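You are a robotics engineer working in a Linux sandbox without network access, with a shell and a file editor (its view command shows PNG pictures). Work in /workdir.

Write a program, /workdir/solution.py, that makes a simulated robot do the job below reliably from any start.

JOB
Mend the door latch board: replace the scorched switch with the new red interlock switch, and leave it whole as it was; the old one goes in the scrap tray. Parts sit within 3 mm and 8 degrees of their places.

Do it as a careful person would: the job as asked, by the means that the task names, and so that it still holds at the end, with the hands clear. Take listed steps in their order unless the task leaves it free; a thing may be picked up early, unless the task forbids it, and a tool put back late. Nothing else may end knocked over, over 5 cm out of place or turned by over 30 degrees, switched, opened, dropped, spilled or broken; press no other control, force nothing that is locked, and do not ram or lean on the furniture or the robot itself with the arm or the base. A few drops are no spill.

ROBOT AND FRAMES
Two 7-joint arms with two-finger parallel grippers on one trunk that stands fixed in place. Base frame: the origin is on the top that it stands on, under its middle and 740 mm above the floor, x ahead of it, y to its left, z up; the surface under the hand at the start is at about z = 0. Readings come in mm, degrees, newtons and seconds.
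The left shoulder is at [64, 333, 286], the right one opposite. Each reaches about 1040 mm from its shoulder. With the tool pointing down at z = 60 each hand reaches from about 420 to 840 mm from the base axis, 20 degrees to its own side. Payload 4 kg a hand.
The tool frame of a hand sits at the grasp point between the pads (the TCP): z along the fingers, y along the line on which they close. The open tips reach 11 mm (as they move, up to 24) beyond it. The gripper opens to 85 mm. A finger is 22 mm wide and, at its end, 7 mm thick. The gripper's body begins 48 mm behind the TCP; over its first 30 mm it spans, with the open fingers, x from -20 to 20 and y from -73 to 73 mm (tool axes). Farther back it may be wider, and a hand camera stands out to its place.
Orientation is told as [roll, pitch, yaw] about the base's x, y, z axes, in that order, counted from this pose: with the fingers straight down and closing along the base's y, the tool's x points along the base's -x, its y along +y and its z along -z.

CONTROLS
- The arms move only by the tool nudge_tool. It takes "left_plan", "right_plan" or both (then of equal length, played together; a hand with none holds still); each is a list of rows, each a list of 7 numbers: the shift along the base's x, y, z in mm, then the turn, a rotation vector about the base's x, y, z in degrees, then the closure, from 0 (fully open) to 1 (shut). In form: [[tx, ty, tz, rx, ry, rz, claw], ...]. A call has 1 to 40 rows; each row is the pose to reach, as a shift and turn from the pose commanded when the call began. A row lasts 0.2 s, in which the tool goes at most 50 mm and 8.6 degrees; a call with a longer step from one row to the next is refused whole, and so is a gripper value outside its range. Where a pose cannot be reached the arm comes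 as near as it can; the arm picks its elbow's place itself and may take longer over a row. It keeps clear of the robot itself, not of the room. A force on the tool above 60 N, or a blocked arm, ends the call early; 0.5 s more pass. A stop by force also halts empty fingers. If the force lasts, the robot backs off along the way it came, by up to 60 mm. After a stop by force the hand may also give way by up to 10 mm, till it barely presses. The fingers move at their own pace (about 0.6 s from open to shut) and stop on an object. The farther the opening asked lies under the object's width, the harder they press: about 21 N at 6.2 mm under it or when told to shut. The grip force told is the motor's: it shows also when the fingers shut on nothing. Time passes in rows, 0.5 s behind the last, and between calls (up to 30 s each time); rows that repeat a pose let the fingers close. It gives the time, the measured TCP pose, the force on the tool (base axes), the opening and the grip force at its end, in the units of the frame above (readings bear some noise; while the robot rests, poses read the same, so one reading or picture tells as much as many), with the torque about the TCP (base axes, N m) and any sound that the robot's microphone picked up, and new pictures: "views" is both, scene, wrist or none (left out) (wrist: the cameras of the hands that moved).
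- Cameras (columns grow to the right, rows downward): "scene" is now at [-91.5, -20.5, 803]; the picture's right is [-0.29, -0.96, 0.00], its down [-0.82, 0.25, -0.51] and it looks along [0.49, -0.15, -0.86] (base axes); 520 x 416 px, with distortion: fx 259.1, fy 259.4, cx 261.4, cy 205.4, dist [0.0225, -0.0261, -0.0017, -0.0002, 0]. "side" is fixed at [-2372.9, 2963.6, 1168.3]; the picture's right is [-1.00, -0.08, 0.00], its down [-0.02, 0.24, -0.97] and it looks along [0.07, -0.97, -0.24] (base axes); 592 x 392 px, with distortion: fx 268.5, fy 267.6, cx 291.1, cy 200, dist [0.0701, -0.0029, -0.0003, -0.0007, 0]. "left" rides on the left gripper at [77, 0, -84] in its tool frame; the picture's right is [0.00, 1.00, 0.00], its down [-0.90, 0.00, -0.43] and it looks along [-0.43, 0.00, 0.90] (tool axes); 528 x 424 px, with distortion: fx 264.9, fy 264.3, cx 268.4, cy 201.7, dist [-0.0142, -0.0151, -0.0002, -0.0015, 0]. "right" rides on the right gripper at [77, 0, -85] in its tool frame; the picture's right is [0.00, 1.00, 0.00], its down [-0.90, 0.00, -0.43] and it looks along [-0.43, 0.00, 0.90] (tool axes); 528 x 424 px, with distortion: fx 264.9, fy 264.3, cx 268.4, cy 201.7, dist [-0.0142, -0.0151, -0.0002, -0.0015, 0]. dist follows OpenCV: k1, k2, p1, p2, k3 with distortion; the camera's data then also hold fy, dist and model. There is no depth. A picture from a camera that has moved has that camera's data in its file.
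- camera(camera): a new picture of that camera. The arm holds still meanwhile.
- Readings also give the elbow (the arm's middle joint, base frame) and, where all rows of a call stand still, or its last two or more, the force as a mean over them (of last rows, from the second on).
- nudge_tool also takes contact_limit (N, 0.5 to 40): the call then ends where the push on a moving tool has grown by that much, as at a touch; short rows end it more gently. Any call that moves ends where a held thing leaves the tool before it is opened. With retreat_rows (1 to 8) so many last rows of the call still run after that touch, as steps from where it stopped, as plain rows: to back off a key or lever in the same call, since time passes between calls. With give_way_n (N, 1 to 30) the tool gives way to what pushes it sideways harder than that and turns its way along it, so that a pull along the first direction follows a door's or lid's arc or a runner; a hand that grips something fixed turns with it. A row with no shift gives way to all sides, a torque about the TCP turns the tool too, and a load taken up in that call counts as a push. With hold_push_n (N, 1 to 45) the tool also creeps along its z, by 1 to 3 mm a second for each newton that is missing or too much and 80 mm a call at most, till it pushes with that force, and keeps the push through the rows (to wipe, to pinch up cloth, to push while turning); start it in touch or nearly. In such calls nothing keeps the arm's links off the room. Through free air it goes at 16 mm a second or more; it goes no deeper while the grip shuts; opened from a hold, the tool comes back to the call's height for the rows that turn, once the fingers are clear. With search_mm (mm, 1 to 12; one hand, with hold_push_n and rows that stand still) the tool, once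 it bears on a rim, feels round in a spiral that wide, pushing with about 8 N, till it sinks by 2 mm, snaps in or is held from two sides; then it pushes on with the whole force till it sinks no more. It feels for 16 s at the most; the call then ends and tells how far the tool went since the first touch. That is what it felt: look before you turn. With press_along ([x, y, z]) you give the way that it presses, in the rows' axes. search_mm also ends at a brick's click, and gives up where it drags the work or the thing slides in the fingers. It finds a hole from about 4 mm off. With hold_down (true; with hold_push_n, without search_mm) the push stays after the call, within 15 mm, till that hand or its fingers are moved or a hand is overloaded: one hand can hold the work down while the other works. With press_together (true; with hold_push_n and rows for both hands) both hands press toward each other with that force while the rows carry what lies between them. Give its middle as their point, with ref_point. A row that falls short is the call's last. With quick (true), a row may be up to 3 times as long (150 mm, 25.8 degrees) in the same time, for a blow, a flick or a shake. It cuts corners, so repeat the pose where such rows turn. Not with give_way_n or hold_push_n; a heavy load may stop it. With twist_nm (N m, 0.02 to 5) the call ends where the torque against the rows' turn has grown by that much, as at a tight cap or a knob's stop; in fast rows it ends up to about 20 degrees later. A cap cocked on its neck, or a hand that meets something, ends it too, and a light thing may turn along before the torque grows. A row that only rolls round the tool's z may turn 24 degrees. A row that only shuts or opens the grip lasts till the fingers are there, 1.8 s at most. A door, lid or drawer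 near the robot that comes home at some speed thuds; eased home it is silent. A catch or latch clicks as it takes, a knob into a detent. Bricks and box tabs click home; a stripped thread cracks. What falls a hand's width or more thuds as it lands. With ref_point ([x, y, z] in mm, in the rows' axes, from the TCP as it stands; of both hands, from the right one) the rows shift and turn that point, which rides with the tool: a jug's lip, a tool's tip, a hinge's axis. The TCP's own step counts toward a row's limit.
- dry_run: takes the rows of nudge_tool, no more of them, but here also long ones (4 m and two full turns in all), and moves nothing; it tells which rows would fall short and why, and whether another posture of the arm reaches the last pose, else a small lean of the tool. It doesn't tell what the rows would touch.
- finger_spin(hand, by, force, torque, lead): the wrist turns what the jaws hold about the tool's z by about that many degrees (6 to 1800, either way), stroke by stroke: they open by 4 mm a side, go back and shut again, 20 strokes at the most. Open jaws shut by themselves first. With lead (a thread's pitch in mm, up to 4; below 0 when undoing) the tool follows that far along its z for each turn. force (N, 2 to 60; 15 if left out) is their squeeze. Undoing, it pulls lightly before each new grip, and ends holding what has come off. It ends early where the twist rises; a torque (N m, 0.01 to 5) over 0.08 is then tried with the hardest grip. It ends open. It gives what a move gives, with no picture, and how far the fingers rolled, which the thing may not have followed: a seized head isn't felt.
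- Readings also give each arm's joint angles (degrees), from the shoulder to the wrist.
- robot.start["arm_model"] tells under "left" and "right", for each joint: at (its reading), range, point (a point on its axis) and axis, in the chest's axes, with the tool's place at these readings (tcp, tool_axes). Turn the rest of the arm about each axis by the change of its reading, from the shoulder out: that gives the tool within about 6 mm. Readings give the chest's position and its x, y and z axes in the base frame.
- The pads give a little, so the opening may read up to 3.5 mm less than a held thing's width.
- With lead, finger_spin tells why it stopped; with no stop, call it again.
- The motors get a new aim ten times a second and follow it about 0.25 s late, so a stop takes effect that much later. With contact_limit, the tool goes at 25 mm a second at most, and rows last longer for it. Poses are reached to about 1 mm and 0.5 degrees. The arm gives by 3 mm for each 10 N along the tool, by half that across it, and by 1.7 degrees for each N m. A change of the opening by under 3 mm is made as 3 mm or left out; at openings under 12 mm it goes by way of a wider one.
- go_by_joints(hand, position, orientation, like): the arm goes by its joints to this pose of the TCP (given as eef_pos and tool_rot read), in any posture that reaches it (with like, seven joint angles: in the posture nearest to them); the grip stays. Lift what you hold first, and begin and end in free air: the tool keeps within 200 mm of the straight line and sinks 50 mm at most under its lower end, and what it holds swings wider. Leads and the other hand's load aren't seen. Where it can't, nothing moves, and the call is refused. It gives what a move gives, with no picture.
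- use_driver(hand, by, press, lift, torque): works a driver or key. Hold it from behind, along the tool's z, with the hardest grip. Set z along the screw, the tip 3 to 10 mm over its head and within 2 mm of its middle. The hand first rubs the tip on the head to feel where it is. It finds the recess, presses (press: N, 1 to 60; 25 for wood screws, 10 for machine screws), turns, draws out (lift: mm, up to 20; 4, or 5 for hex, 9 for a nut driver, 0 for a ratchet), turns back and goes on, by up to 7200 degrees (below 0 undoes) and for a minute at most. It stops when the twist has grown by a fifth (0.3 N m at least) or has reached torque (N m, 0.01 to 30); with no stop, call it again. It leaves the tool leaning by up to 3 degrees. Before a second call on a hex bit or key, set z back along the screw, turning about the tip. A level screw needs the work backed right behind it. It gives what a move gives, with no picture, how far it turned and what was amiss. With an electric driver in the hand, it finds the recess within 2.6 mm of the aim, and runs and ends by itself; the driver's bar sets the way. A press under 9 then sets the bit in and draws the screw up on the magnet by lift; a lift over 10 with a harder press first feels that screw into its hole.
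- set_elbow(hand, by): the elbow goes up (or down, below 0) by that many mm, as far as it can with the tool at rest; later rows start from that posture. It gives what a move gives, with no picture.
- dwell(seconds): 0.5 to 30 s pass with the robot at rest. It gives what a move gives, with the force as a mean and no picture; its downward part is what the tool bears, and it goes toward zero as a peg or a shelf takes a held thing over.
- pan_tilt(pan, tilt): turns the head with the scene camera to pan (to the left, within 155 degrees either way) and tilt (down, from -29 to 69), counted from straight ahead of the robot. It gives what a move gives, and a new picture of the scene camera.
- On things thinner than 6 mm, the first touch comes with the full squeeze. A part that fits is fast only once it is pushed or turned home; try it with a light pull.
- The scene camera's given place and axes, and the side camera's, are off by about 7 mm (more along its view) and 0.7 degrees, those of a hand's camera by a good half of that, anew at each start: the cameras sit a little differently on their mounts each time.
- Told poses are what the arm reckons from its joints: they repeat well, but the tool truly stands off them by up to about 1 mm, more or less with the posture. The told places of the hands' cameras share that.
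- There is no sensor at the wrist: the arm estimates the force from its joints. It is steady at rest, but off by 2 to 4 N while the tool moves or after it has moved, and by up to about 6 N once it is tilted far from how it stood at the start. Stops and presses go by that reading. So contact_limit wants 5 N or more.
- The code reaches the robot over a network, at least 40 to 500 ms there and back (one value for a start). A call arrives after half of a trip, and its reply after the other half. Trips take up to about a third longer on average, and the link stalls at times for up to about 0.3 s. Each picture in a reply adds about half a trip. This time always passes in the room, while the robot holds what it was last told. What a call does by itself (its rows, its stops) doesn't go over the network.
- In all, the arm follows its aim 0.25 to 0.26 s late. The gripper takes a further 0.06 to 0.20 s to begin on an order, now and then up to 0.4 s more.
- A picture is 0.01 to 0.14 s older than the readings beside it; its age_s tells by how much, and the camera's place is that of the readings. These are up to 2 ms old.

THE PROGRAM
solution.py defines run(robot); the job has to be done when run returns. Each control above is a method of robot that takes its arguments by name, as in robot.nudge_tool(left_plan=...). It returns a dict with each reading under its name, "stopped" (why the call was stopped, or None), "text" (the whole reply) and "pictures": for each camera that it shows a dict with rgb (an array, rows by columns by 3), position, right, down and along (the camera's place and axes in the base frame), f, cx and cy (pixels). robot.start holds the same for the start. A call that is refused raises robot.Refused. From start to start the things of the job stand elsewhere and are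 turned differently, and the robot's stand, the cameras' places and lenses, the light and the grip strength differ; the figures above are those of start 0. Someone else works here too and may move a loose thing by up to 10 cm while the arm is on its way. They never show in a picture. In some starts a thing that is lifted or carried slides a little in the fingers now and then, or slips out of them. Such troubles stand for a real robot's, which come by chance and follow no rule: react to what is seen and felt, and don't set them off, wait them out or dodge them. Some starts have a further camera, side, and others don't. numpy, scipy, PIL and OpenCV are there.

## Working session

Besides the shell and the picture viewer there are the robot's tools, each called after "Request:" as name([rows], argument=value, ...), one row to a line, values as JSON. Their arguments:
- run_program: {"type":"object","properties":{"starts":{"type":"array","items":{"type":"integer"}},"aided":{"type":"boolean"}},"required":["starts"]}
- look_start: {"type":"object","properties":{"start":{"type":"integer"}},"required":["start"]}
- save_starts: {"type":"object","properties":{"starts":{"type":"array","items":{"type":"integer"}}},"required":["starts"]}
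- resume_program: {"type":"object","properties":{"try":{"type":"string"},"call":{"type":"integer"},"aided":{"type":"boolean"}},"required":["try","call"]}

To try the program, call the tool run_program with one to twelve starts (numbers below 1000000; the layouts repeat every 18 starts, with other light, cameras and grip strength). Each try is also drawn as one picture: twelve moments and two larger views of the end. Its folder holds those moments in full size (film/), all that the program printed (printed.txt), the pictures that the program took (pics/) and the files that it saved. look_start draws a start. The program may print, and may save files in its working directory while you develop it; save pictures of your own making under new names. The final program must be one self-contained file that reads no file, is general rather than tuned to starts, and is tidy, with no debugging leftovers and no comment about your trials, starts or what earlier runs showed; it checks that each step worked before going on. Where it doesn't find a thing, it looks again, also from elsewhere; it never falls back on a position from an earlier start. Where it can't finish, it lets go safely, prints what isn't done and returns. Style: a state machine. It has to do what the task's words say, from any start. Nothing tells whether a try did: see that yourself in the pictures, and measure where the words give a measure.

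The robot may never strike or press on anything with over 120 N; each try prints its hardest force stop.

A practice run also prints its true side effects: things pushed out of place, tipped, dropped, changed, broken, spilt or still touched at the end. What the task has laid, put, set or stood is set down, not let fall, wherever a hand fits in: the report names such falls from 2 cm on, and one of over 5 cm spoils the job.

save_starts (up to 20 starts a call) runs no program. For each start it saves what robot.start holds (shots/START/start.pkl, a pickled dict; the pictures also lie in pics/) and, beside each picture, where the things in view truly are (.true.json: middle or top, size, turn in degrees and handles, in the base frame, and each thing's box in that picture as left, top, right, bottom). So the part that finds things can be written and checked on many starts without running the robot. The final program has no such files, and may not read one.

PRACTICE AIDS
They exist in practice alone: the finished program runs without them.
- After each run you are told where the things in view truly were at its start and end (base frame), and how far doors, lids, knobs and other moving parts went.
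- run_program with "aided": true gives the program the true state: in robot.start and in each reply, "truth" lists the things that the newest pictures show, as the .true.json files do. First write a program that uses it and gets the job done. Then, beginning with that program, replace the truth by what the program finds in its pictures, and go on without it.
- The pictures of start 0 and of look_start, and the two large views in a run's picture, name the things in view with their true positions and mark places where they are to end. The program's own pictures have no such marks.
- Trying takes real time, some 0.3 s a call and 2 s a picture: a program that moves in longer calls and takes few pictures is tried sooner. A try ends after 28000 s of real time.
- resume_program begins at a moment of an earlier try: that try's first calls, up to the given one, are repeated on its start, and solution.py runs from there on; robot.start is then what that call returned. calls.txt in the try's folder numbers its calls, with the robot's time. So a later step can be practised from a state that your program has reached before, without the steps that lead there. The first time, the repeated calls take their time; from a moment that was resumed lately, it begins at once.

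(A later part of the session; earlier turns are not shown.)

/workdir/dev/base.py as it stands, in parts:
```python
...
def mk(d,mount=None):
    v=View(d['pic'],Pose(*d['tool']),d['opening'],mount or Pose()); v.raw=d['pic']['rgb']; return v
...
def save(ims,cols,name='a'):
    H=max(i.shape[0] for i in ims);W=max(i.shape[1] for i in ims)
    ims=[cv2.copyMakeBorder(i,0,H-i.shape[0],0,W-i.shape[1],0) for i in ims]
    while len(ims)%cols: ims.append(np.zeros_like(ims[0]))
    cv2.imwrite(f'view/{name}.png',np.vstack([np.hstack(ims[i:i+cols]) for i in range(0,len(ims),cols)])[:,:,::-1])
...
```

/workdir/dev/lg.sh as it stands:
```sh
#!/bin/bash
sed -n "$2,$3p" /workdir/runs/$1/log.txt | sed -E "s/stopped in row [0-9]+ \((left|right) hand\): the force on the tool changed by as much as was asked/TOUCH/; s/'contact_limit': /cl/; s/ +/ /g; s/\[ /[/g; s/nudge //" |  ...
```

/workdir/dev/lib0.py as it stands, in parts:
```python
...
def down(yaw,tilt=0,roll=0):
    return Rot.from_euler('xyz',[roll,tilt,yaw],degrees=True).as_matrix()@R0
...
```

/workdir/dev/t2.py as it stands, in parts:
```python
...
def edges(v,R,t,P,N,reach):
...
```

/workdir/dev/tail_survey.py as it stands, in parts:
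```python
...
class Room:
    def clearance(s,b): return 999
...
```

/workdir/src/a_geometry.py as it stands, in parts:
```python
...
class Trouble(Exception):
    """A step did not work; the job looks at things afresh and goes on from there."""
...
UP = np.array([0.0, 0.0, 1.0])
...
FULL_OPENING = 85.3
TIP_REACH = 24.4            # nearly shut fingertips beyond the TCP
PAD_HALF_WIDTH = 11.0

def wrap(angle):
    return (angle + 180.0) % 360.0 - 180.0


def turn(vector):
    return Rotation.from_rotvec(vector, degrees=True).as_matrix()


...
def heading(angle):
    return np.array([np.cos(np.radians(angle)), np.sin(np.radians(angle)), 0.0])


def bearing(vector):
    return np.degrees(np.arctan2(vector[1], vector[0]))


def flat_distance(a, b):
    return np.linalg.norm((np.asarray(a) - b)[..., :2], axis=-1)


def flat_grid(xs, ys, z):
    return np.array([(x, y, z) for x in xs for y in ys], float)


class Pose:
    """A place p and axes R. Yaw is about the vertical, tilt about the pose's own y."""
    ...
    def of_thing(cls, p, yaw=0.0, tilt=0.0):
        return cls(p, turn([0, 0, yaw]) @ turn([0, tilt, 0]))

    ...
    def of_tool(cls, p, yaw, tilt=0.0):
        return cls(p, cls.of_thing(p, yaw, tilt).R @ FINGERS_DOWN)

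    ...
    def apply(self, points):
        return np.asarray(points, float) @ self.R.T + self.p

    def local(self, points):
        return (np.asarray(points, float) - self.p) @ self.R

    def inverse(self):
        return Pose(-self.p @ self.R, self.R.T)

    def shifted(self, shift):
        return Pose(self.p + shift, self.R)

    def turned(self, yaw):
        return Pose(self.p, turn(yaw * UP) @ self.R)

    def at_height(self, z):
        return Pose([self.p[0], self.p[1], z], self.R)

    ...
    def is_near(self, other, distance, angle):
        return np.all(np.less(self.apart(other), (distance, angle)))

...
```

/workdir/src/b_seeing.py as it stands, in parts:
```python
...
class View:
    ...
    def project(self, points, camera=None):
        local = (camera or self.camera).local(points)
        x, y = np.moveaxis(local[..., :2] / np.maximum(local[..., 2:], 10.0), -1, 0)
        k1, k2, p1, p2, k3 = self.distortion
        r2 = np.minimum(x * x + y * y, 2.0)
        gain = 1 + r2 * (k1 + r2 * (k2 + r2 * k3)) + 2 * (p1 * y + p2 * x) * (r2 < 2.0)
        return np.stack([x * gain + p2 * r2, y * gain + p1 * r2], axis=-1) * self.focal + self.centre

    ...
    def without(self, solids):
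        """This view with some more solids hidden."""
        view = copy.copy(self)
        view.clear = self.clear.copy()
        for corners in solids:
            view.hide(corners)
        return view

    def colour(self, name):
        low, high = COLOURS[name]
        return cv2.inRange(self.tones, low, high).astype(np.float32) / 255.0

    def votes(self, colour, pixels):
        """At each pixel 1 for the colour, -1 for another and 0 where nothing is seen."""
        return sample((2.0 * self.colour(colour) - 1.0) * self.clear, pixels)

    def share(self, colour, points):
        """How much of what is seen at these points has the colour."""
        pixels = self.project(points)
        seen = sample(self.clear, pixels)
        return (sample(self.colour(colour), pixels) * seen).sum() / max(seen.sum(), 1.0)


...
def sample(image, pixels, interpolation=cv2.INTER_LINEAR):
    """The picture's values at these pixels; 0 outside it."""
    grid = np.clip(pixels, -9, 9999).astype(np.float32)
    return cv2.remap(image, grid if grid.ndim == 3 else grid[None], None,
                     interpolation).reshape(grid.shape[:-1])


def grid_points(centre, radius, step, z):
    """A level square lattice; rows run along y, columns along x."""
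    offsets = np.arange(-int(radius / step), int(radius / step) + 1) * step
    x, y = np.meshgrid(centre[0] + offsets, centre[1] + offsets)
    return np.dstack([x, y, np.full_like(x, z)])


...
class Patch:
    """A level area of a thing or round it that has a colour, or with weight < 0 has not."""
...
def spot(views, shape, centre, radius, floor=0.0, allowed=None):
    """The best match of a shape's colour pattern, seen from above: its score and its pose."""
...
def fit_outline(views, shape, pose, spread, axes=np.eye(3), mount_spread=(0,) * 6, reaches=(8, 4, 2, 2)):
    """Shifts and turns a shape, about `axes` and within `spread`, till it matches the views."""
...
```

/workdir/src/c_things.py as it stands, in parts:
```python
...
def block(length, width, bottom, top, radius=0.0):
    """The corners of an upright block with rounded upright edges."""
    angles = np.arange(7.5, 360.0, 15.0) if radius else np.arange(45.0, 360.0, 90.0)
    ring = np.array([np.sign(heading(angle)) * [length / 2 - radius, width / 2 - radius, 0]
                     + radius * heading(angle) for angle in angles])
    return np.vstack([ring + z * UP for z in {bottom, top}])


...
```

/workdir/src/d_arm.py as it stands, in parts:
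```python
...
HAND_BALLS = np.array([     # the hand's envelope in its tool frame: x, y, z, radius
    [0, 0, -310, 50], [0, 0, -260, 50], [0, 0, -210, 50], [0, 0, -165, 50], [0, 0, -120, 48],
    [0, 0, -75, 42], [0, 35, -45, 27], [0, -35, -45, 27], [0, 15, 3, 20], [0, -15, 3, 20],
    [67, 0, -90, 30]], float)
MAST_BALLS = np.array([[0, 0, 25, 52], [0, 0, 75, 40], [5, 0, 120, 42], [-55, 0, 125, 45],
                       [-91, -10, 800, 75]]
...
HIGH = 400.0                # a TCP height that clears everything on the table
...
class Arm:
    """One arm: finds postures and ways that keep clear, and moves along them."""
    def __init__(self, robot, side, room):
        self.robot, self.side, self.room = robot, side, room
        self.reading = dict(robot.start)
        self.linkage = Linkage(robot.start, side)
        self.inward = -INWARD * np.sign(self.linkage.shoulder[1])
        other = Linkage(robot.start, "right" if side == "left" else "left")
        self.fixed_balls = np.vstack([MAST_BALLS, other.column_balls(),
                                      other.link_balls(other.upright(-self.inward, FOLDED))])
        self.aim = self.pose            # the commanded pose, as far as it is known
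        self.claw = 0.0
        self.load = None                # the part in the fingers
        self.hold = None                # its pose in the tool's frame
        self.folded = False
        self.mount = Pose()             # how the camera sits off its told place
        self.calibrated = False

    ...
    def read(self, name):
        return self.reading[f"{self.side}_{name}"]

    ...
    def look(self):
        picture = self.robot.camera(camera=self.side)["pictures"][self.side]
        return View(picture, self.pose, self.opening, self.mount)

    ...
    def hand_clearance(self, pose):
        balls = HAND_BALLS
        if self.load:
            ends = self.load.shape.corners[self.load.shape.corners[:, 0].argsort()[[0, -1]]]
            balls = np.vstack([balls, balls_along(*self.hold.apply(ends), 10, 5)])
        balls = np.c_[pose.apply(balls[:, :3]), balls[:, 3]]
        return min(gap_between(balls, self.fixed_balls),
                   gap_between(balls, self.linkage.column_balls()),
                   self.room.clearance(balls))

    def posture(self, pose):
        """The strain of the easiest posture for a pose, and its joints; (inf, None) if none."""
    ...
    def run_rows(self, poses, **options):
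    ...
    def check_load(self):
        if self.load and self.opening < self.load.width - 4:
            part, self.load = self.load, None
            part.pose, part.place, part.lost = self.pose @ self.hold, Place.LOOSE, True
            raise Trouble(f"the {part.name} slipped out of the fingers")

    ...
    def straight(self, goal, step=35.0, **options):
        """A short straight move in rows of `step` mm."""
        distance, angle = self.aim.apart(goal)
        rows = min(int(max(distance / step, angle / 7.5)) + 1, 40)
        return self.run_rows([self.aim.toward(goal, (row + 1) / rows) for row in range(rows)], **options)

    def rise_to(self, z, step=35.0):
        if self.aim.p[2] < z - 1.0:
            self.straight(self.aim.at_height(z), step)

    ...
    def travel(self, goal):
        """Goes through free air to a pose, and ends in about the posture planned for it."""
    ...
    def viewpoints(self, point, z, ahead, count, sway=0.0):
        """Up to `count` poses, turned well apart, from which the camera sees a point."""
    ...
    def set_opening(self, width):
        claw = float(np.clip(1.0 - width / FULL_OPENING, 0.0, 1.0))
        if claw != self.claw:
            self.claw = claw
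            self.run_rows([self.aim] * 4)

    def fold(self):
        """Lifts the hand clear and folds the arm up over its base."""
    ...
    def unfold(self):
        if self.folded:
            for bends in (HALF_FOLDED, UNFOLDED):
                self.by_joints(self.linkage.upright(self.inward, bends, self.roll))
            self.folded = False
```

View /workdir/view/a.png

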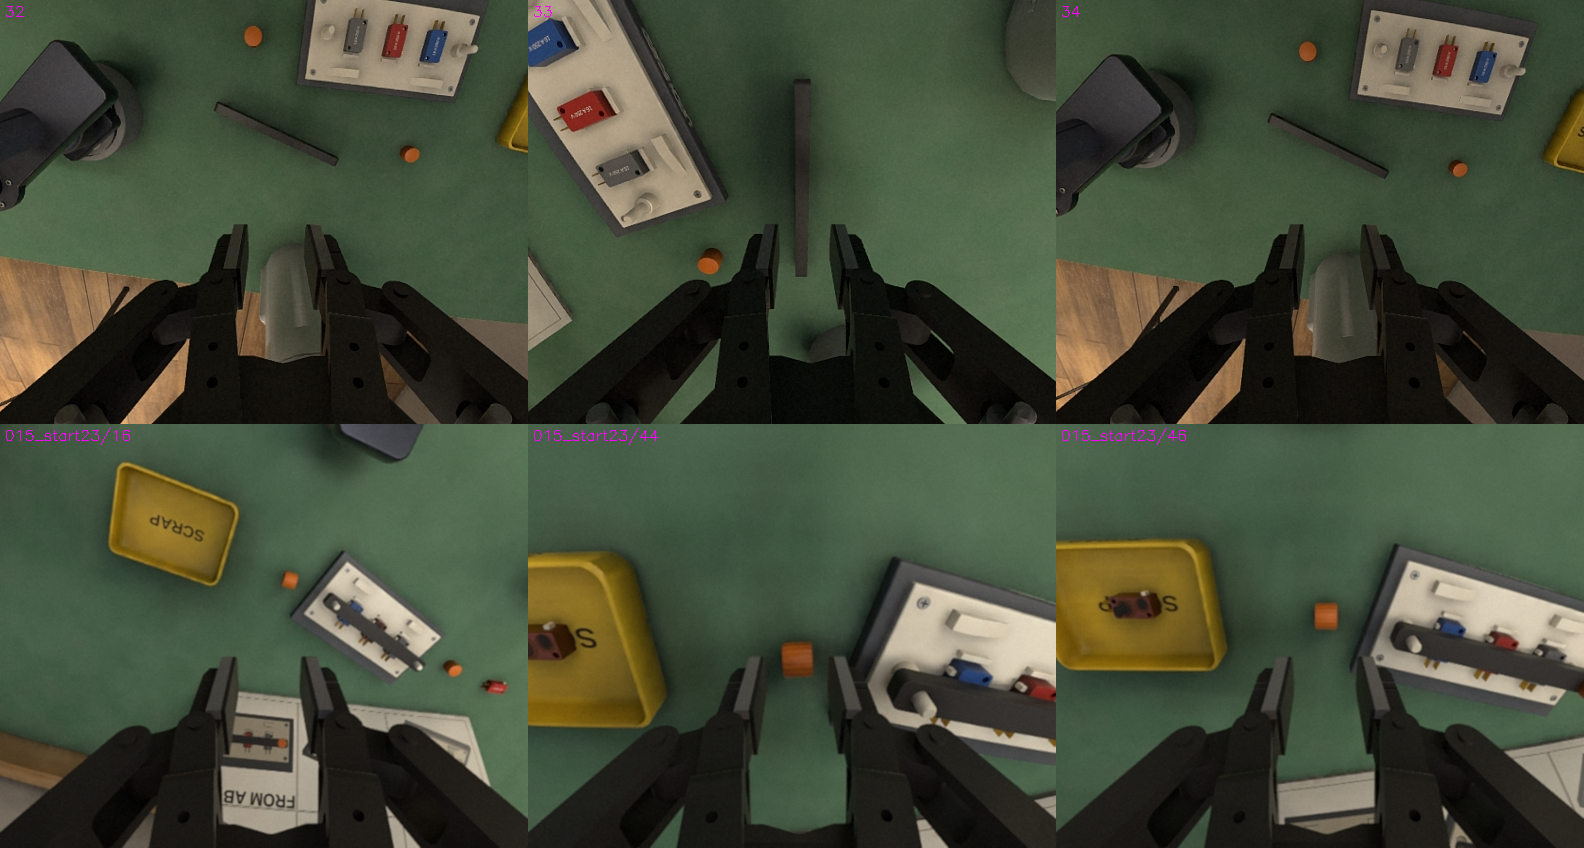

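```bash
cd /workdir && dev/lg.sh 013_start4 181 190 150; dev/lg.sh 014_start9 164 173 150; dev/lg.sh 015_start27 230 239 150; dev/lg.sh 013_start2 158 167 150; cat dev/truth.py | head -30; python3 - <<'EOF'
import json,glob
f=glob.glob('/workdir/shots/0/pics/*scene*.true.json')[0]
d=json.load(open(f))
for t in (d if isinstance(d,list) else d.get('things',d)): print(t)
EOF
```

```text
 #129 l n=5 d=[80.3 -161.6 0.1] -> [305.2 -337.4 99.4] [-0.1 -0.1 -174.4] F=[0.4 1. -1.3] o=16.0 
 look v036 left [305.2 -337.4 99.4] y-174.4 t-0.1
 fit ['BOARD'] [304.78 -341.12 0. ] y6.0 t-0.0 d=[-0.37 0.48 0. ] dy=0.07 sup=1.00
 fit ['BAR'] [302.58 -336.88 67.44] y-174.7 t-0.1 d=[-2.74 0.02 -5.36] dy=-0.67 sup=0.82
 #131 l n=6 d=[2.1 0.5 -16.9] {cl7.0} -> [307.2 -337.3 82.9] [-0.1 -0.1 -173.9] F=[0.7 1.8 0.2] o=16.0 
 look v037 left [307.2 -337.3 82.9] y-173.9 t-0.1
 fit ['BAR'] [305.27 -336.76 51.36] y-174.3 t0.4 d=[0.7 0.04 0.42] dy=-0.07 sup=0.83
 fit ['BOARD'] [305.28 -340.89 0. ] y5.9 t-0.0 d=[0.5 0.23 0. ] dy=-0.01 sup=1.00
 #133 l n=1 d=[0.1 0.2 0. ] -> [306.3 -336.6 82. ] [0.1 -0.6 -173.6] F=[1.8 0. -0.9] o=16.0 
 #134 l n=27 d=[0.2 -0.1 -26.9] {cl7.0} -> [306.9 -337. 56.3] [0.1 -0.4 -173.6] F=[3.9 0.6 4. ] o=16.0 
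 #113 go_by r n=1 d=[0 0 0] -> [232.8 192. 99.8] [-0.1 0.1 127.9] F=[1.2 -2.1 0.4] o=16.1 
 look v032 right [232.8 192. 99.8] y127.9 t0.1
 fit ['BOARD'] [228.45 188.69 0. ] y-52.1 t-0.0 d=[-0.23 -0.05 0. ] dy=0.01 sup=1.00
 fit ['BAR'] [233.27 192.39 69.34] y128.1 t-0.1 d=[0.91 0.59 -4.06] dy=0.30 sup=0.82
 #115 r n=7 d=[-1.3 -0.9 -18.3] {cl7.0} -> [231.2 190.8 81.5] [-0.1 0.2 127.9] F=[-1. 0. 0.] o=16.1 
 look v033 right [231.2 190.8 81.5] y127.9 t0.2
 fit ['BAR'] [231.47 191.31 50.88] y128.2 t0.2 d=[-0.24 0.17 -0.16] dy=0.02 sup=0.83
 fit ['BOARD'] [228.64 188.54 0. ] y-52.2 t-0.0 d=[0.19 -0.15 0. ] dy=-0.02 sup=1.00
 #117 r n=1 d=[0.5 -0.4 0. ] -> [232. 190.7 81.9] [-0.1 0.1 127.4] F=[-0.8 -1.6 -0.9] o=16.1 
 #118 r n=27 d=[-0. 0. -26.7] {cl7.0} -> [231.8 190.5 55.9] [-0.1 0. 127.5] F=[-0.5 -0.7 2.3] o=16.1 
 #158 go_by r n=1 d=[0 0 0] -> [233.7 190.8 100.5] [0.2 -0.1 127.6] F=[-0.1 -0.1 -2.1] o=16.1 
 look v047 right [233.7 190.8 100.5] y127.6 t-0.1
 fit ['BOARD'] [229.42 187.69 0. ] y-52.2 t-0.0 d=[-0.4 -0.35 0. ] dy=-0.14 sup=1.00
 fit ['BAR'] [233.29 191.15 69.78] y127.9 t-0.1 d=[-0.01 0.54 -4.92] dy=0.04 sup=0.84
 #160 r n=7 d=[-0.4 -0.7 -18.8] {cl7.0} -> [233.5 190.6 81.1] [0.2 -0.1 127.6] F=[0.6 0.3 0.6] o=16.1 
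 look v048 right [233.5 190.6 81.1] y127.6 t-0.1
 fit ['BAR'] [233.3 190.67 51.54] y128.0 t0.4 d=[0.21 -0.28 1.16] dy=0.02 sup=0.93
 fit ['BOARD'] [229.49 187.55 0. ] y-52.3 t-0.0 d=[0.08 -0.14 0. ] dy=-0.03 sup=1.00
 #162 r n=1 d=[0. -0.1 0. ] -> [233.6 190.8 81.2] [-0.1 -0.5 127.6] F=[0.2 0.6 0.4] o=16.1 
 #163 r n=28 d=[-0.1 -0.2 -27.7] {cl7.0} -> [233.1 189.9 55.2] [-0.1 -0.2 127.5] F=[0.6 -0.7 5.1] o=16.1 
 #115 go_by r n=1 d=[0 0 0] -> [255.5 48.8 100.1] [-0.2 -0.3 -23.6] F=[-0.3 0.4 0.5] o=16.0 
 look v031 right [255.5 48.8 100.1] y-23.6 t-0.3
 fit ['BOARD'] [247.63 52.14 0. ] y-114.2 t-0.0 d=[1.22 -0.68 0. ] dy=-0.00 sup=0.96
 fit ['SWITCH'] [253.31 49.83 73.98] y-113.9 t-0.1 d=[2.3 -0.96 0. ] dy=0.00 sup=1.00
 #117 r n=16 d=[-1.5 0.4 -45. ] {cl7.0} -> [253.2 48.6 55.1] [-0.2 0. -24. ] F=[-0.5 -0.9 2.6] o=16.0 
 look v032 right [253.2 48.6 55.1] y-24.0 t-0.0
 fit ['SWITCH'] [251.04 49.98 29. ] y-114.3 t-0.1 d=[0.14 0.28 0. ] dy=0.00 sup=1.00
 fit ['BOARD'] [247.7 52.28 0. ] y-114.2 t-0.0 d=[0.07 0.13 0. ] dy=0.00 sup=0.94
 #119 r n=1 d=[-0.1 -0.2 0. ] -> [253.3 48.8 55.4] [-0.2 0. -24. ] F=[-0.5 -0.9 2.6] o=16.0 
 #120 r n=16 d=[0.2 0.1 -15.1] {cl7.0} -> [254.4 49.1 44.7] [-0.2 -0.3 -24.1] F=[1.2 -0.1 2. ] o=16.0 TOUCH; the commanded pose now lies on the row's 
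# layout: board(x,y,yaw), red switch(x,y,yaw), tray(x,y,yaw), leaflet(x,y,yaw)
T={0:((377,-217,-24),(213,-115,-129),(511,-387,-45),(551,-71,-40)),
1:((227,143,-115),(99,27,154),(187,-135,-90),(428,249,-91)),
2:((251,51,-114),(217,221,73),(237,-185,-90),(477,53,-81)),
3:((301,-131,-41),(192,-304,-149),(440,-317,-45),(490,-5,-53)),
4:((305,-338,7),(371,-205,54),(511,-387,-45),(529,-47,-45)),
5:((217,119,-105),(241,350,-170),(187,-135,-90),(442,168,-78)),
6:((207,12,-135),(234,179,-96),(237,-185,-90),(472,10,-75)),
7:((365,-272,-56),(180,-230,-8),(511,-387,-45),(481,-50,-57)),
8:((230,-23,-76),(256,206,81),(287,-235,-90),(523,63,-86)),
9:((232,191,-52),(65,176,-77),(187,-35,-90),(491,239,-94)),
10:((176,13,-56),(286,343,18),(287,-185,-90),(497,194,-105)),
11:((280,114,-93),(176,-156,117),(287,-235,-90),(571,-21,-93)),
12:((185,98,-131),(230,-58,-152),(237,-185,-90),(497,130,-87)),
13:((28,164,-49),(187,351,-26),(238,36,-23),(487,220,-97)),
14:((246,-21,-92),(166,119,154),(287,-235,-90),(470,78,-80)),
15:((227,-3,-83),(201,232,-25),(237,-185,-90),(486,-3,-89)),
16:((222,47,-16),(218,264,154),(237,-185,-90),(475,138,-79)),
17:((219,16,-68),(248,183,78),(237,-185,-90),(516,-16,-84))}
def survey(i): return f'runs/010_start{i}/survey.pkl' if i in(0,1,2,3,4,5,6,8) else f'runs/011_start{i}/survey.pkl'
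{'name': 'latch board', 'centre': [377.0, -217.0, 24.0], 'size': [180.0, 100.0, 48.0], 'yaw': -24.0, 'tilt': 0, 'foot_top_z': [0.0, 48.0], 'box': [259, 176, 292, 221]}
{'name': 'grey monitor switch', 'centre': [344.0, -198.0, 24.0], 'size': [19.0, 36.0, 10.0], 'yaw': -24.0, 'tilt': 0, 'foot_top_z': [19.0, 29.0]}
{'name': 'red interlock switch', 'centre': [213.0, -115.0, 5.0], 'size': [19.0, 36.0, 10.0], 'yaw': -129.0, 'tilt': 0, 'foot_top_z': [0.0, 10.0], 'box': [257, 240, 265, 252]}
{'name': 'blue sensing switch', 'centre': [417.0, -230.0, 24.0], 'size': [19.0, 36.0, 10.0], 'yaw': -24.0, 'tilt': 0, 'foot_top_z': [19.0, 29.0], 'box': [271, 183, 281, 189]}
{'name': 'keeper bar', 'centre': [377.0, -217.0, 34.0], 'size': [158.0, 16.0, 10.0], 'yaw': -24.0, 'tilt': 0, 'foot_top_z': [29.0, 39.0], 'box': [272, 178, 281, 213]}
{'name': 'retainer cap', 'centre': [315.0, -190.0, 47.0], 'size': [18.0, 18.0, 15.0], 'yaw': -24.0, 'tilt': 0, 'foot_top_z': [40.0, 55.0], 'box': [272, 205, 277, 211]}
{'name': 'retainer cap', 'centre': [439.0, -245.0, 47.0], 'size': [18.0, 18.0, 15.0], 'yaw': -24.0, 'tilt': 0, 'foot_top_z': [40.0, 55.0], 'box': [276, 173, 281, 179]}
{'name': 'scorched switch', 'centre': [380.0, -214.0, 24.0], 'size': [19.0, 36.0, 10.0], 'yaw': -24.0, 'tilt': 0, 'foot_top_z': [19.0, 29.0]}
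{'name': 'scrap', 'top': [511.0, -387.0, 4.0], 'size': [114.0, 84.0], 'yaw': -45.0}
{'name': 'leaflet', 'centre': [551.0, -71.0, 133.0], 'size': [420.0, 193.0, 265.0], 'yaw': -40.0, 'tilt': 0, 'foot_top_z': [0.0, 265.0], 'box': [161, 74, 270, 224]}
{'name': 'scrap tray', 'centre': [511.0, -387.0, 12.0], 'size': [120.0, 90.0, 24.0], 'yaw': -45.0, 'tilt': 0, 'foot_top_z': [0.0, 24.0], 'box': [290, 144, 322, 175]}
```

```bash
cd /workdir && cat > solution.py <<'EOF'
def run(robot):
    r = robot.camera(camera="left")
    for t in r["truth"]:
        if "bar" in t["name"] or "cap" in t["name"]: print(t)
EOF
python3 - <<'EOF'
exec(open('/workdir/dev/base.py').read())
ims=[]
for r,n,c in [('014_start15',35,(225,45,305,125)),('014_start15',38,(225,45,305,125)),('014_start15',40,(228,45,308,125)),('014_start15',35,(225,270,305,350)),('014_start15',38,(225,270,305,350)),('015_start21',32,(200,80,280,160))]:
    im=pickle.load(open(f'runs/{r}/v{n:03d}.pkl','rb'))['pic']['rgb'][c[1]:c[3],c[0]:c[2]].astype(np.float32)
    im=np.clip((im/np.percentile(im,99))**0.7*255,0,255).astype(np.uint8)
    ims.append(cv2.resize(im,None,fx=4,fy=4,interpolation=cv2.INTER_CUBIC))
save(ims,3)
EOF
```

```text
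(no output)
```

Request:
resume_program(try="runs/014_start15", call=134, aided=true)

```text
start 15: the program ran to its end; ended at 277 s after 1 calls; force stops 0; side effects: none; picture: runs/016_start15/film.png
truly, at the start (base frame, mm): latch board middle [227.0, -3.0, 24.0], turned -83.0 degrees; grey monitor switch middle [227.0, 36.0, 24.0], turned -83.0 degrees; red interlock switch middle [201.0, 232.0, 5.0], turned -25.0 degrees; blue sensing switch middle [236.0, -43.0, 24.0], turned -83.0 degrees; keeper bar middle [227.0, -3.0, 34.0], turned -83.0 degrees; retainer cap middle [220.0, 65.0, 47.0], turned -83.0 degrees; retainer cap middle [235.0, -70.0, 47.0], turned -83.0 degrees; scorched switch middle [232.0, -3.0, 24.0], turned -83.0 degrees; scrap top [237.0, -185.0, 4.0], turned -90.0 degrees; leaflet middle [486.0, -3.0, 133.0], turned -89.0 degrees; scrap tray middle [237.0, -185.0, 12.0], turned -90.0 degrees
truly, at the end (base frame, mm): latch board middle [227.0, -3.0, 24.0], turned -83.0 degrees; grey monitor switch middle [227.0, 36.0, 24.0], turned -83.0 degrees; red interlock switch middle [232.0, -3.0, 24.0], turned -82.0 degrees; blue sensing switch middle [236.0, -43.0, 24.0], turned -83.0 degrees; keeper bar middle [293.0, -275.0, 5.0], turned -150.0 degrees; retainer cap middle [135.0, -131.0, 8.0], turned -90.0 degrees; scorched switch middle [240.0, -186.0, 9.0], turned -90.0 degrees; scrap top [237.0, -185.0, 4.0], turned -90.0 degrees; scrap tray middle [237.0, -185.0, 12.0], turned -90.0 degrees; leaflet middle [486.0, -3.0, 133.0], turned -89.0 degrees
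{'name': 'keeper bar', 'centre': [293.0, -275.0, 5.0], 'size': [158.0, 16.0, 10.0], 'yaw': -150.0, 'tilt': 180, 'foot_top_z': [0.0, 10.0]}
{'name': 'retainer cap', 'centre': [320.0, 65.0, 8.0], 'size': [18.0, 18.0, 15.0], 'yaw': -120.0, 'tilt': 0, 'foot_top_z': [0.0, 15.0]}
{'name': 'retainer cap', 'centre': [135.0, -131.0, 8.0], 'size': [18.0, 18.0, 15.0], 'yaw': -90.0, 'tilt': 0, 'foot_top_z': [0.0, 15.0]}
```

View /workdir/view/a.png

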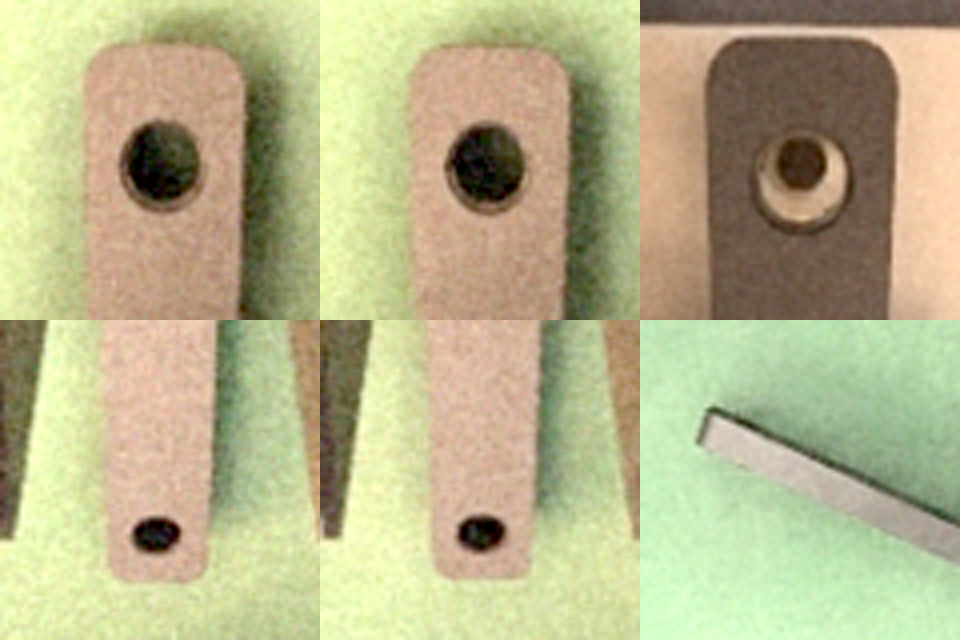

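```bash
cd /workdir && cat > solution.py <<'EOF'
import re
def run(robot):
    print(robot.start["right_eef_pos"])
    r = robot.nudge_tool(right_plan=[[0,0,0,0,0,0,1.0]]*2, hold_push_n=9, search_mm=3)
    print(r["stopped"]); print(r["text"][:900])
EOF
```

```text
(no output)
```

Request:
resume_program(try="runs/015_start27", call=107)

```text
start 27: the program ran to its end; ended at 214 s after 1 calls; force stops 0; side effects: lb red is still touched; picture: runs/017_start27/film.png
truly, at the start (base frame, mm): latch board middle [232.0, 191.0, 24.0], turned -52.0 degrees; red interlock switch middle [65.0, 176.0, 5.0], turned -77.0 degrees; blue sensing switch middle [260.0, 160.0, 24.0], turned -52.0 degrees; keeper bar middle [232.0, 190.0, 34.0], turned -52.0 degrees; retainer cap middle [190.0, 244.0, 47.0], turned -52.0 degrees; retainer cap middle [273.0, 137.0, 47.0], turned -52.0 degrees; scrap top [187.0, -35.0, 4.0], turned -90.0 degrees; leaflet middle [491.0, 239.0, 133.0], turned -94.0 degrees; scrap tray middle [187.0, -35.0, 12.0], turned -90.0 degrees
truly, at the end (base frame, mm): latch board middle [232.0, 191.0, 24.0], turned -52.0 degrees; grey monitor switch middle [212.0, 224.0, 24.0], turned -52.0 degrees; red interlock switch middle [236.0, 192.0, 24.0], turned -50.0 degrees; blue sensing switch middle [260.0, 160.0, 24.0], turned -52.0 degrees; keeper bar middle [73.0, 111.0, 5.0], turned 0.0 degrees; retainer cap middle [271.0, 304.0, 8.0], turned -60.0 degrees; retainer cap middle [314.0, 77.0, 8.0], turned -30.0 degrees; scorched switch middle [193.0, -33.0, 9.0], turned -60.0 degrees; scrap top [187.0, -35.0, 4.0], turned -90.0 degrees; scrap tray middle [187.0, -35.0, 12.0], turned -90.0 degrees; leaflet middle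 [491.0, 239.0, 133.0], turned -94.0 degrees
[237.1, 194.3, 50.5]
None
time: 214.1
left_eef_pos: [125.7, 282.3, 1224.6]
left_tool_rot: [144.9, -0.2, -125.8]
left_contact_force: [-3.5, -4.4, 1.1]
left_mean force: [-3.6, -4.55, 1.14]
left_moment: [-0.57, 0.64, 0.52]
left_opening: 85.2
left_gripper_force: 0.0
left_joint angles: [34.3, -24.9, 0.7, 39.8, -3.8, 20.2, -88.2]
left_elbow: [-84.0, 434.2, 667.0]
right_eef_pos: [236.8, 193.7, 44.3]
right_tool_rot: [-0.2, -0.1, -140.9]
right_contact_force: [0.0, 2.3, 8.0]
right_mean force: [1.06, -0.67, 6.88]
right_moment: [-0.21, 0.0, -0.28]
right_opening: 16.1
right_gripper_force: 40.9
right_joint angles: [78.8, 49.3, 13.8, 82.9, -14.1, 49.5, -21.3]
right_elbow: [127.0, -16.9, 559.1]
right joints allow a turn about the tool's z of: [180.0, -250.0]
the right tool went since the first touch: [-0.2, -0.2, -0.1]
chest position: [-0.2, 0.1, 285.8]
chest axes: [[1.0, 0.0, 0.0001], [0.0, 1.0, 0.0001], [-0.0001, -0.0001, 1.0]
```

```bash
cd /workdir && cat > dev/t10.py <<'EOF'
exec(open('dev/base.py').read())
B=[((0,0),(180,94),0,15),((-39,4.5),(16,28),19,29.3),((39,4.5),(16,28),19,29.3),((-39,-24),(30,5),19,29),((39,-24),(30,5),19,29),((68,4.5),(13,13),19,29.3),((-68,4.5),(6,6),19,48)]
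if len(sys.argv)>1: B=eval(sys.argv[1])
ims=[]
for n in (5,6,7,8,22,31):
    d=pickle.load(open(f'runs/015_start21/v{n:03d}.pkl','rb')); last=pickle.load(open(f'runs/015_start21/v031.pkl','rb'))
    v=mk(d,Pose(*last['mount'])); b=Pose(*last['things']['latch board1'])
    c=v.project(b.apply([0,0,20])); x0=int(np.clip(c[0]-130,0,268)); y0=int(np.clip(c[1]-120,0,184)); s=2
    im=cv2.resize(v.raw[y0:y0+240,x0:x0+260],None,fx=s,fy=s,interpolation=cv2.INTER_CUBIC).copy()
    for (x,y),(l,w),z0,z1 in B:
        p=(v.project(b.apply(block(l,w,z1,z1)+[x,y,0]))-[x0,y0]+.5)*s-.5
        cv2.polylines(im,[(p*16).astype(np.int32)],True,(0,255,255),1,cv2.LINE_AA,4)
    ims.append(im)
save(ims,3)
EOF
python3 dev/t10.py; grep -n "look v0\(05\|06\|07\|08\|22\|31\)" runs/015_start21/log.txt
```

```text
30:  look v005 left [ 257.9 -159.1  130.2] y-108.5 t0.2
32:  look v006 left [ 251.2 -146.2  130.5] y161.6 t0.0
34:  look v007 left [ 326.8 -107.7  130.1] y71.6 t0.1
36:  look v008 left [ 333.9 -121.1  130.2] y-18.4 t-0.1
105:  look v022 left [ 307.9 -123.3   65.3] y49.3 t12.1
152:  look v031 left [ 140.6 -150.9   43.8] y120.6 t0.0
```

View /workdir/view/a.png

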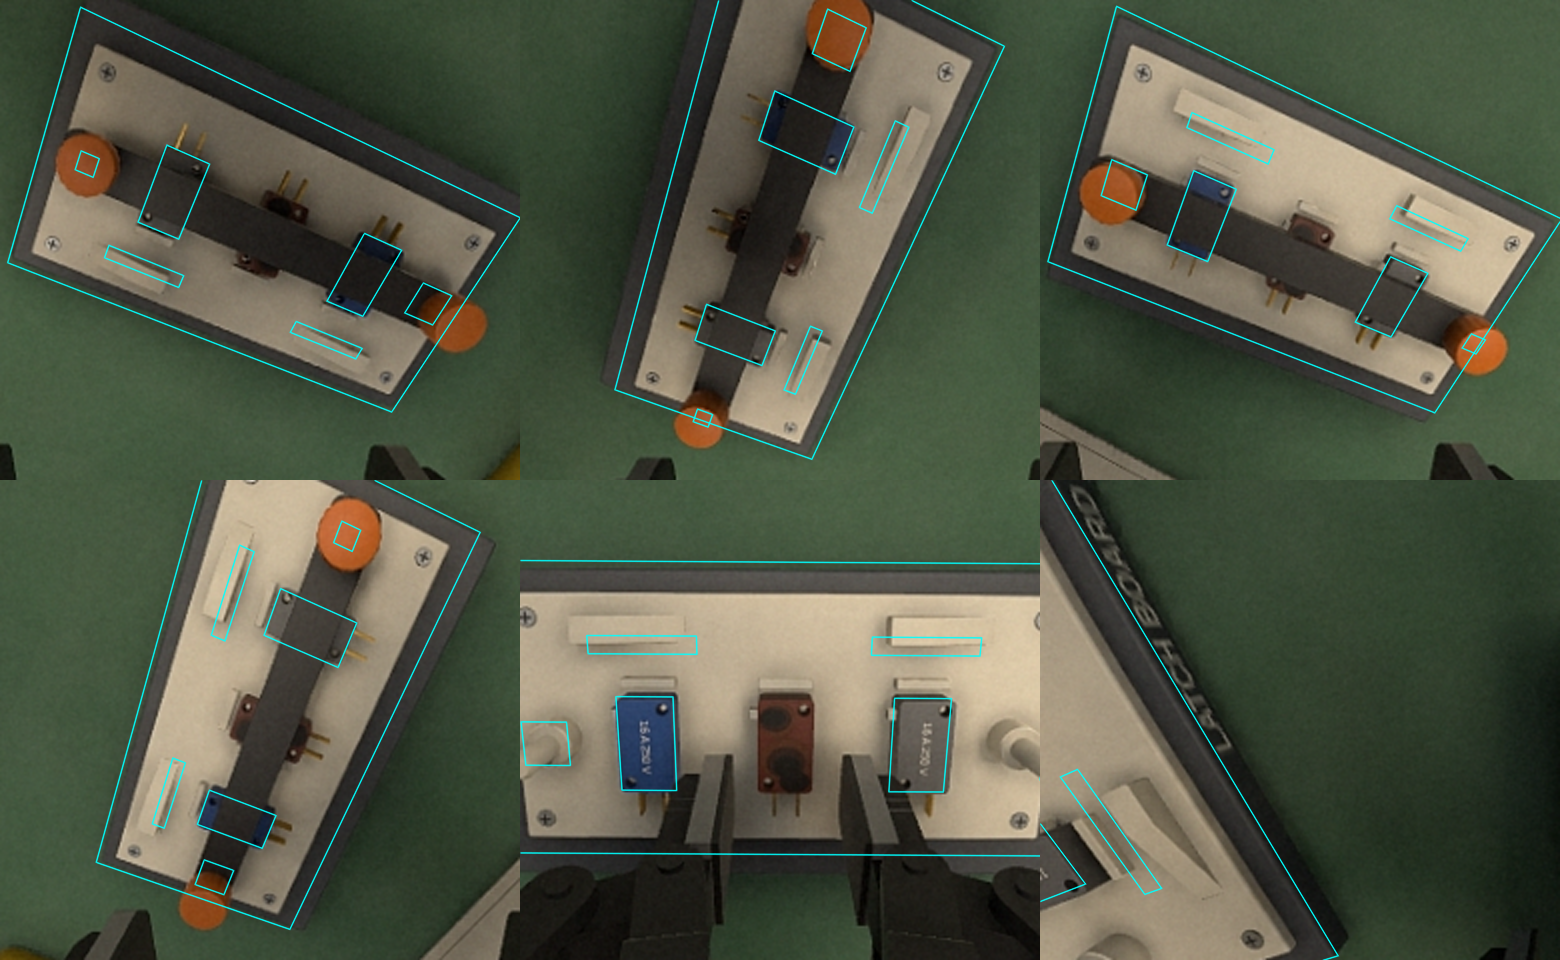

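```bash
cd /workdir && cp -r src dev/src_v1 && cat > src/c_things.py <<'EOF'


# ----------------------------------------------------------------------------- things

def block(length, width, bottom, top, radius=0.0):
    """The corners of an upright block with rounded upright edges."""
    angles = np.arange(7.5, 360.0, 15.0) if radius else np.arange(45.0, 360.0, 90.0)
    ring = np.array([np.sign(heading(angle)) * [length / 2 - radius, width / 2 - radius, 0]
                     + radius * heading(angle) for angle in angles])
    return np.vstack([ring + z * UP for z in {bottom, top}])


def lightness(view):
    return (view.rgb.mean(axis=2) / 2.0) ** 2


def redness(view):
    red, green = view.rgb[..., 0], view.rgb[..., 1]
    return 2.0 * (red - green) / (red + green + 0.2)


def yellowness(view):
    red, blue = view.rgb[..., 0], view.rgb[..., 2]
    return 2.0 * (red - blue) / (red + blue + 0.2)


def drabness(view):
    return redness(view) - 0.6 * view.tones[..., 2]


@dataclass(frozen=True, eq=False)
class Shape:
    """What a kind of thing looks like. Its frame lies in the middle of its underside."""
    corners: np.ndarray         # of the solid whose silhouette is fitted
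    contrast: Callable          # a picture in which the thing is lighter than what is round it
    least_edge: float
    patches: tuple              # its colour pattern from above
    pattern_height: float
    grain: float                # the step in which the pattern is sought
    search_yaws: range
    end_mark: tuple = None      # a colour and points that tell one end from the other
    ends_from: float = None     # a slender thing matches only if its ends, beyond this x, do


PLATE_TOP, TRAY_FLOOR = 19.0, 4.0
BOARD = Shape(
    block(163.0, 76.2, PLATE_TOP, PLATE_TOP), lightness, 0.025,
    (Patch("white", 0.45, (-79, 79, -36, 36), (-79, 79, -18, 18)),
     Patch("dark", 0.25, (-90, 90, -48, 48), (-83, 83, -40, 40)),
     Patch("green", 0.3, (-122, 122, -82, 82), (-106, 106, -68, 68))),
    PLATE_TOP, 3.0, range(0, 180, 5),
    ("blue", flat_grid(range(34, 47, 2), range(-8, 19, 2), 29.0)))
TRAY = Shape(
    block(120.0, 90.0, 24.0, 24.0, 12.0), yellowness, 0.08,
    (Patch("yellow", 0.6, (-55, 55, -40, 40)),
     Patch("yellow", -0.4, (-80, 80, -65, 65), (-66, 66, -51, 51))),
    14.0, 3.0, range(0, 180, 5))
LEAFLET = Shape(
    np.array([(x, y, z) for x in (-210, 210) for y, z in ((0, 0), (134, 265), (200, 0))], float),
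    lightness, 0.05,
    (Patch("white", 0.25, (-205, 205, 4, 24)),
     Patch("green", -0.25, (-205, 205, 4, 24)),
     Patch("green", 0.3, (-210, 210, -20, -4)),
     Patch("green", 0.2, (-245, 245, -4, 20), (-218, 218, -4, 20))),
    0.0, 5.0, range(0, 360, 3))
SWITCH = Shape(
    block(16.0, 28.0, 0.0, 10.3, 1.5), redness, 0.08,
    (Patch("red", 0.6, (-7, 7, -13, 13)),
     Patch("red", -0.4, (-17, 17, -23, 23), (-11, 11, -17, 17))),
    7.0, 1.5, range(0, 180, 10),
    ("gold", flat_grid(np.arange(-5, 5.1, 0.5), range(17, 22), 5.0)))
BAR = Shape(
    block(158.0, 16.0, 0.0, 10.0, 4.0), drabness, 0.06,
    (Patch("dark", 0.5, (-76, 76, -6, 6)),
     Patch("dark", -0.3, (-76, 76, -22, 22), (-76, 76, -13, 13)),
     Patch("dark", -0.2, (-96, 96, -8, 8), (-84, 84, -8, 8))),
    7.0, 2.0, range(0, 180, 3), ends_from=77.0)
CAP = Shape(
    block(18.0, 18.0, 0.0, 15.0, 9.0), redness, 0.08,
    (Patch("orange", 0.6, (-7, 7, -7, 7)),
     Patch("orange", -0.4, (-21, 21, -21, 21), (-15, 15, -15, 15))),
    8.0, 1.5, range(1))

SEAT_LINE = 4.5     # posts and switches stand this far off the white plate's middle
BOARD_BOXES = [     # x, y, length, width, top: base, plate, ribs; switch, ramp, collar, post
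    (0, SEAT_LINE, 180, 100, 16), (0, 0, 163, 76, PLATE_TOP), (0, -13, 96, 3, 24),
    *[(side * x, *rest) for side in (-1, 1) for x, *rest in (
        (39, 8.5, 20, 36, 29.3), (44, -27, 32, 9, 29), (68, SEAT_LINE, 16, 16, 29.3),
        (68, SEAT_LINE, 6, 6, 48))]]
TRAY_BOXES = [(0, 0, 120, 90, TRAY_FLOOR), (-58, 0, 4, 90, 24), (58, 0, 4, 90, 24),
              (0, -43, 120, 4, 24), (0, 43, 120, 4, 24)]


class Place(Enum):
    BOARD = auto()      # on its pins or posts
    HAND = auto()
    LOOSE = auto()
    TRAY = auto()


class Thing:
    """Something on the table, and where it was last seen."""

    def __init__(self, name, shape, boxes):
        self.name, self.shape = name, shape
        boxes = np.array(boxes, float)      # the room it takes up; the first spans the others
        self.middles = boxes[:, [0, 1, 4]] * [1.0, 1.0, 0.5]
        self.halves = boxes[:, 2:] / 2.0
        self.pose = None
        self.lost = True

    def lose(self):
        self.lost = True

    def gap(self, points):
        outside = np.abs(self.pose.local(points)[..., None, :] - self.middles) - self.halves
        return np.linalg.norm(np.maximum(outside, 0.0), axis=-1).min(axis=-1)

    def is_under(self, point):
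        return self.gap(point * [1.0, 1.0, 0.0]) < 0.01

    def solid(self, top=None):
        length, width, height = 2.0 * self.halves[0]
        return self.pose.apply(block(length, width, 0.0, top or height) + self.middles[0] * [1, 1, 0])


@dataclass(frozen=True, eq=False)
class Hold:
    """A way to take a part and put it down again."""
    taking: Pose        # the tool's pose in the part's frame
    putting: Pose       # the tool's pose in the level frame on which the part is put
    width: float


FINGER_PLAY = 10.0          # the fingers come down this much wider than a part
TILTS = (0, 12, -12, 24, -24)
TURNING_TILT = -28.0        # a hand that takes a part so can lean a quarter turn the other way
QUARTER_TURNS = (np.eye(3), turn([90, 0, 0]), turn([0, 90, 0]))


def finger_sweep(width):
    """Points in the room that the fingers need to come down and close, in the tool frame."""
    return np.array([(x, side * y, TIP_REACH - back)
                     for back in (0, 12, 25, 40) for side in (-1, 1) for x in np.linspace(-11, 11, 5)
                     for y in width / 2 + np.linspace(1.0, FINGER_PLAY / 2 + 7 + 0.35 * back, 4)])


class Part(Thing):
    """Something that is taken from the board or put on it."""
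    pin_length = None       # how far its pins or posts rise over the seat
    grips = ()              # cost, point, closing axis and width, in its own frame
    tip_gap = 1.8           # between the fingertips and what it rests on
    turns = (0,)            # the turns that leave it the same
    rests = QUARTER_TURNS[:2]
    marks = ()              # colour, points and the way they face: they tell which side is up

    def __init__(self, name, shape, box, place, seat):
        super().__init__(name, shape, [box])
        self.place = place
        self.lost = place is not Place.BOARD
        self.doubtful = False       # it may lie any way up
        self.seat = Pose(seat)      # in the board's frame
        self.middle = shape.corners.mean(axis=0)

    def lose(self):
        self.place, self.lost, self.doubtful = Place.LOOSE, True, True

    @property
    def centre(self):
        return self.pose.apply(self.middle)

    @property
    def corners(self):
        return self.pose.apply(self.shape.corners)

    @property
    def upright(self):
        return self.pose.R[2, 2] > 0.9999

    def posed(self, centre, axes):
        return Pose(centre - axes @ self.middle, axes)

    def distance_from(self, pose):
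        """How far the part's outside is from where it would be in that pose."""
        others = pose.apply(self.shape.corners)
        return np.linalg.norm(self.corners[:, None] - others, axis=2).min(axis=1).max()

    def turns_to_upright(self, axes):
        """The quarter turns that a hand needs to bring the part upright from these axes."""
        if axes[2, 2] > 0.7:
            return 0
        return 1 if max(axes[2] @ heading(90 + yaw) for yaw in self.turns) > 0.7 else 2

    def upmost_axis(self):
        axis = self.pose.R[:, np.abs(self.pose.R[2]).argmax()]
        return axis * np.sign(axis[2])

    def footing(self, yaw, lean):
        """The frame under the side that faces down once a hand at `yaw` has leaned on by `lean`."""
        if self.upright and not lean:
            return self.pose
        pitch = np.degrees(np.arctan2(self.upmost_axis() @ heading(yaw), self.upmost_axis()[2]))
        frame = Pose.of_thing(self.centre, yaw, pitch - lean)
        return frame @ Pose(frame.local(self.corners)[:, 2].min() * UP)

    def holds(self, gap, turn_over):
        """The holds for which `gap` shows room, each with a cost."""
        holds = []
        tilts = (TURNING_TILT,) if turn_over else TILTS
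        for (cost, point, axis, width), sign, tilt in itertools.product(self.grips, (1, -1), tilts):
            closing = sign * self.pose.R @ axis
            if abs(closing[2]) > 0.72:
                continue
            yaw, point = bearing(closing) - 90.0, self.pose.apply(self.middle + point)
            footing = self.footing(yaw, 90.0 * turn_over)
            if turn_over:
                if (self.turns_to_upright(footing.R.T @ self.pose.R)
                        >= self.turns_to_upright(self.pose.R)):
                    continue
                point = footing.p - heading(yaw) * (PAD_HALF_WIDTH + 1.5)
            half = self.footing(yaw, 0.0).local(self.centre)[2]
            droop = PAD_HALF_WIDTH * abs(np.sin(np.radians(tilt)))
            deepest = max(self.tip_gap + droop - half, half - 14.0)
            for z in np.arange(deepest, droop + 1.5, 1.0):
                tool = Pose.of_tool(point + z * UP, yaw, tilt) @ Pose([0, 0, -TIP_REACH])
                if gap(tool.apply(finger_sweep(width))).min() > 1.2:
                    cost += 1.5 * (tilt / 12.0) ** 2 + 6.0 * abs(closing[2]) + (z - deepest)
                    holds.append((cost, Hold(self.pose.inverse() @ tool,
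                                             footing.inverse() @ tool, width)))
                    break
        return holds


class Switch(Part):
    pin_length = 7.0
    grips = ((0, (0, 5, 0), (1, 0, 0), 16.0),       # clear of the plunger
             (0, (0, 0, 0), (0, 0, 1), 10.3), (12, (0, 4, 0), (0, 1, 0), 36.0))
    rests = QUARTER_TURNS

    def __init__(self, name, place):
        super().__init__(name, SWITCH, (0, 4, 20, 36, 10.3), place, (0, SEAT_LINE, PLATE_TOP))


class Bar(Part):
    pin_length = 18.7
    grips = [(abs(x) / 3.0, (x, 0, 0), axis, width) for x in (0, 25, -25, 50, -50)
             for axis, width in (((0, 1, 0), 16.0), ((0, 0, 1), 10.0))]
    turns = (0, 180)

    def __init__(self):
        super().__init__("keeper bar", BAR, (0, 0, 158, 16, 10), Place.BOARD, (0, SEAT_LINE, 29.3))


class Cap(Part):
    pin_length = 8.0
    grips = [(0, (0, 0, 0), heading(angle), 18.0) for angle in range(0, 180, 30)] + [
        (3, (0, 0, 0), (0, 0, 1), 15.0)]
    tip_gap = 3.0
    turns = range(0, 360, 30)

    def __init__(self, x):
        super().__init__("retainer cap", CAP, (0, 0, 18, 18, 15), Place.BOARD, (x, SEAT_LINE, 40.0))
        self.fast = True        # pushed home on its post
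EOF
cat > src/e_room.py <<'EOF'


# ------------------------------------------------------------------------------- room

FOUND = 0.45            # the least score of a colour pattern
MATCHED = 0.5           # the least support of an outline
SEARCH_RADIUS = 140.0   # how far from its last place a thing is sought at first
MAT_STEP, MAT_RADIUS = 5.0, 800.0
FINGER_ROOM = 38.0      # free mat kept round a part that is laid down


class Room:
    """What is known of the table and the things on it."""

    def __init__(self):
        self.leaflet = Thing("leaflet", LEAFLET, [(0, 100, 420, 200, 265)])
        self.board = Thing("latch board", BOARD, BOARD_BOXES)
        self.tray = Thing("scrap tray", TRAY, TRAY_BOXES)
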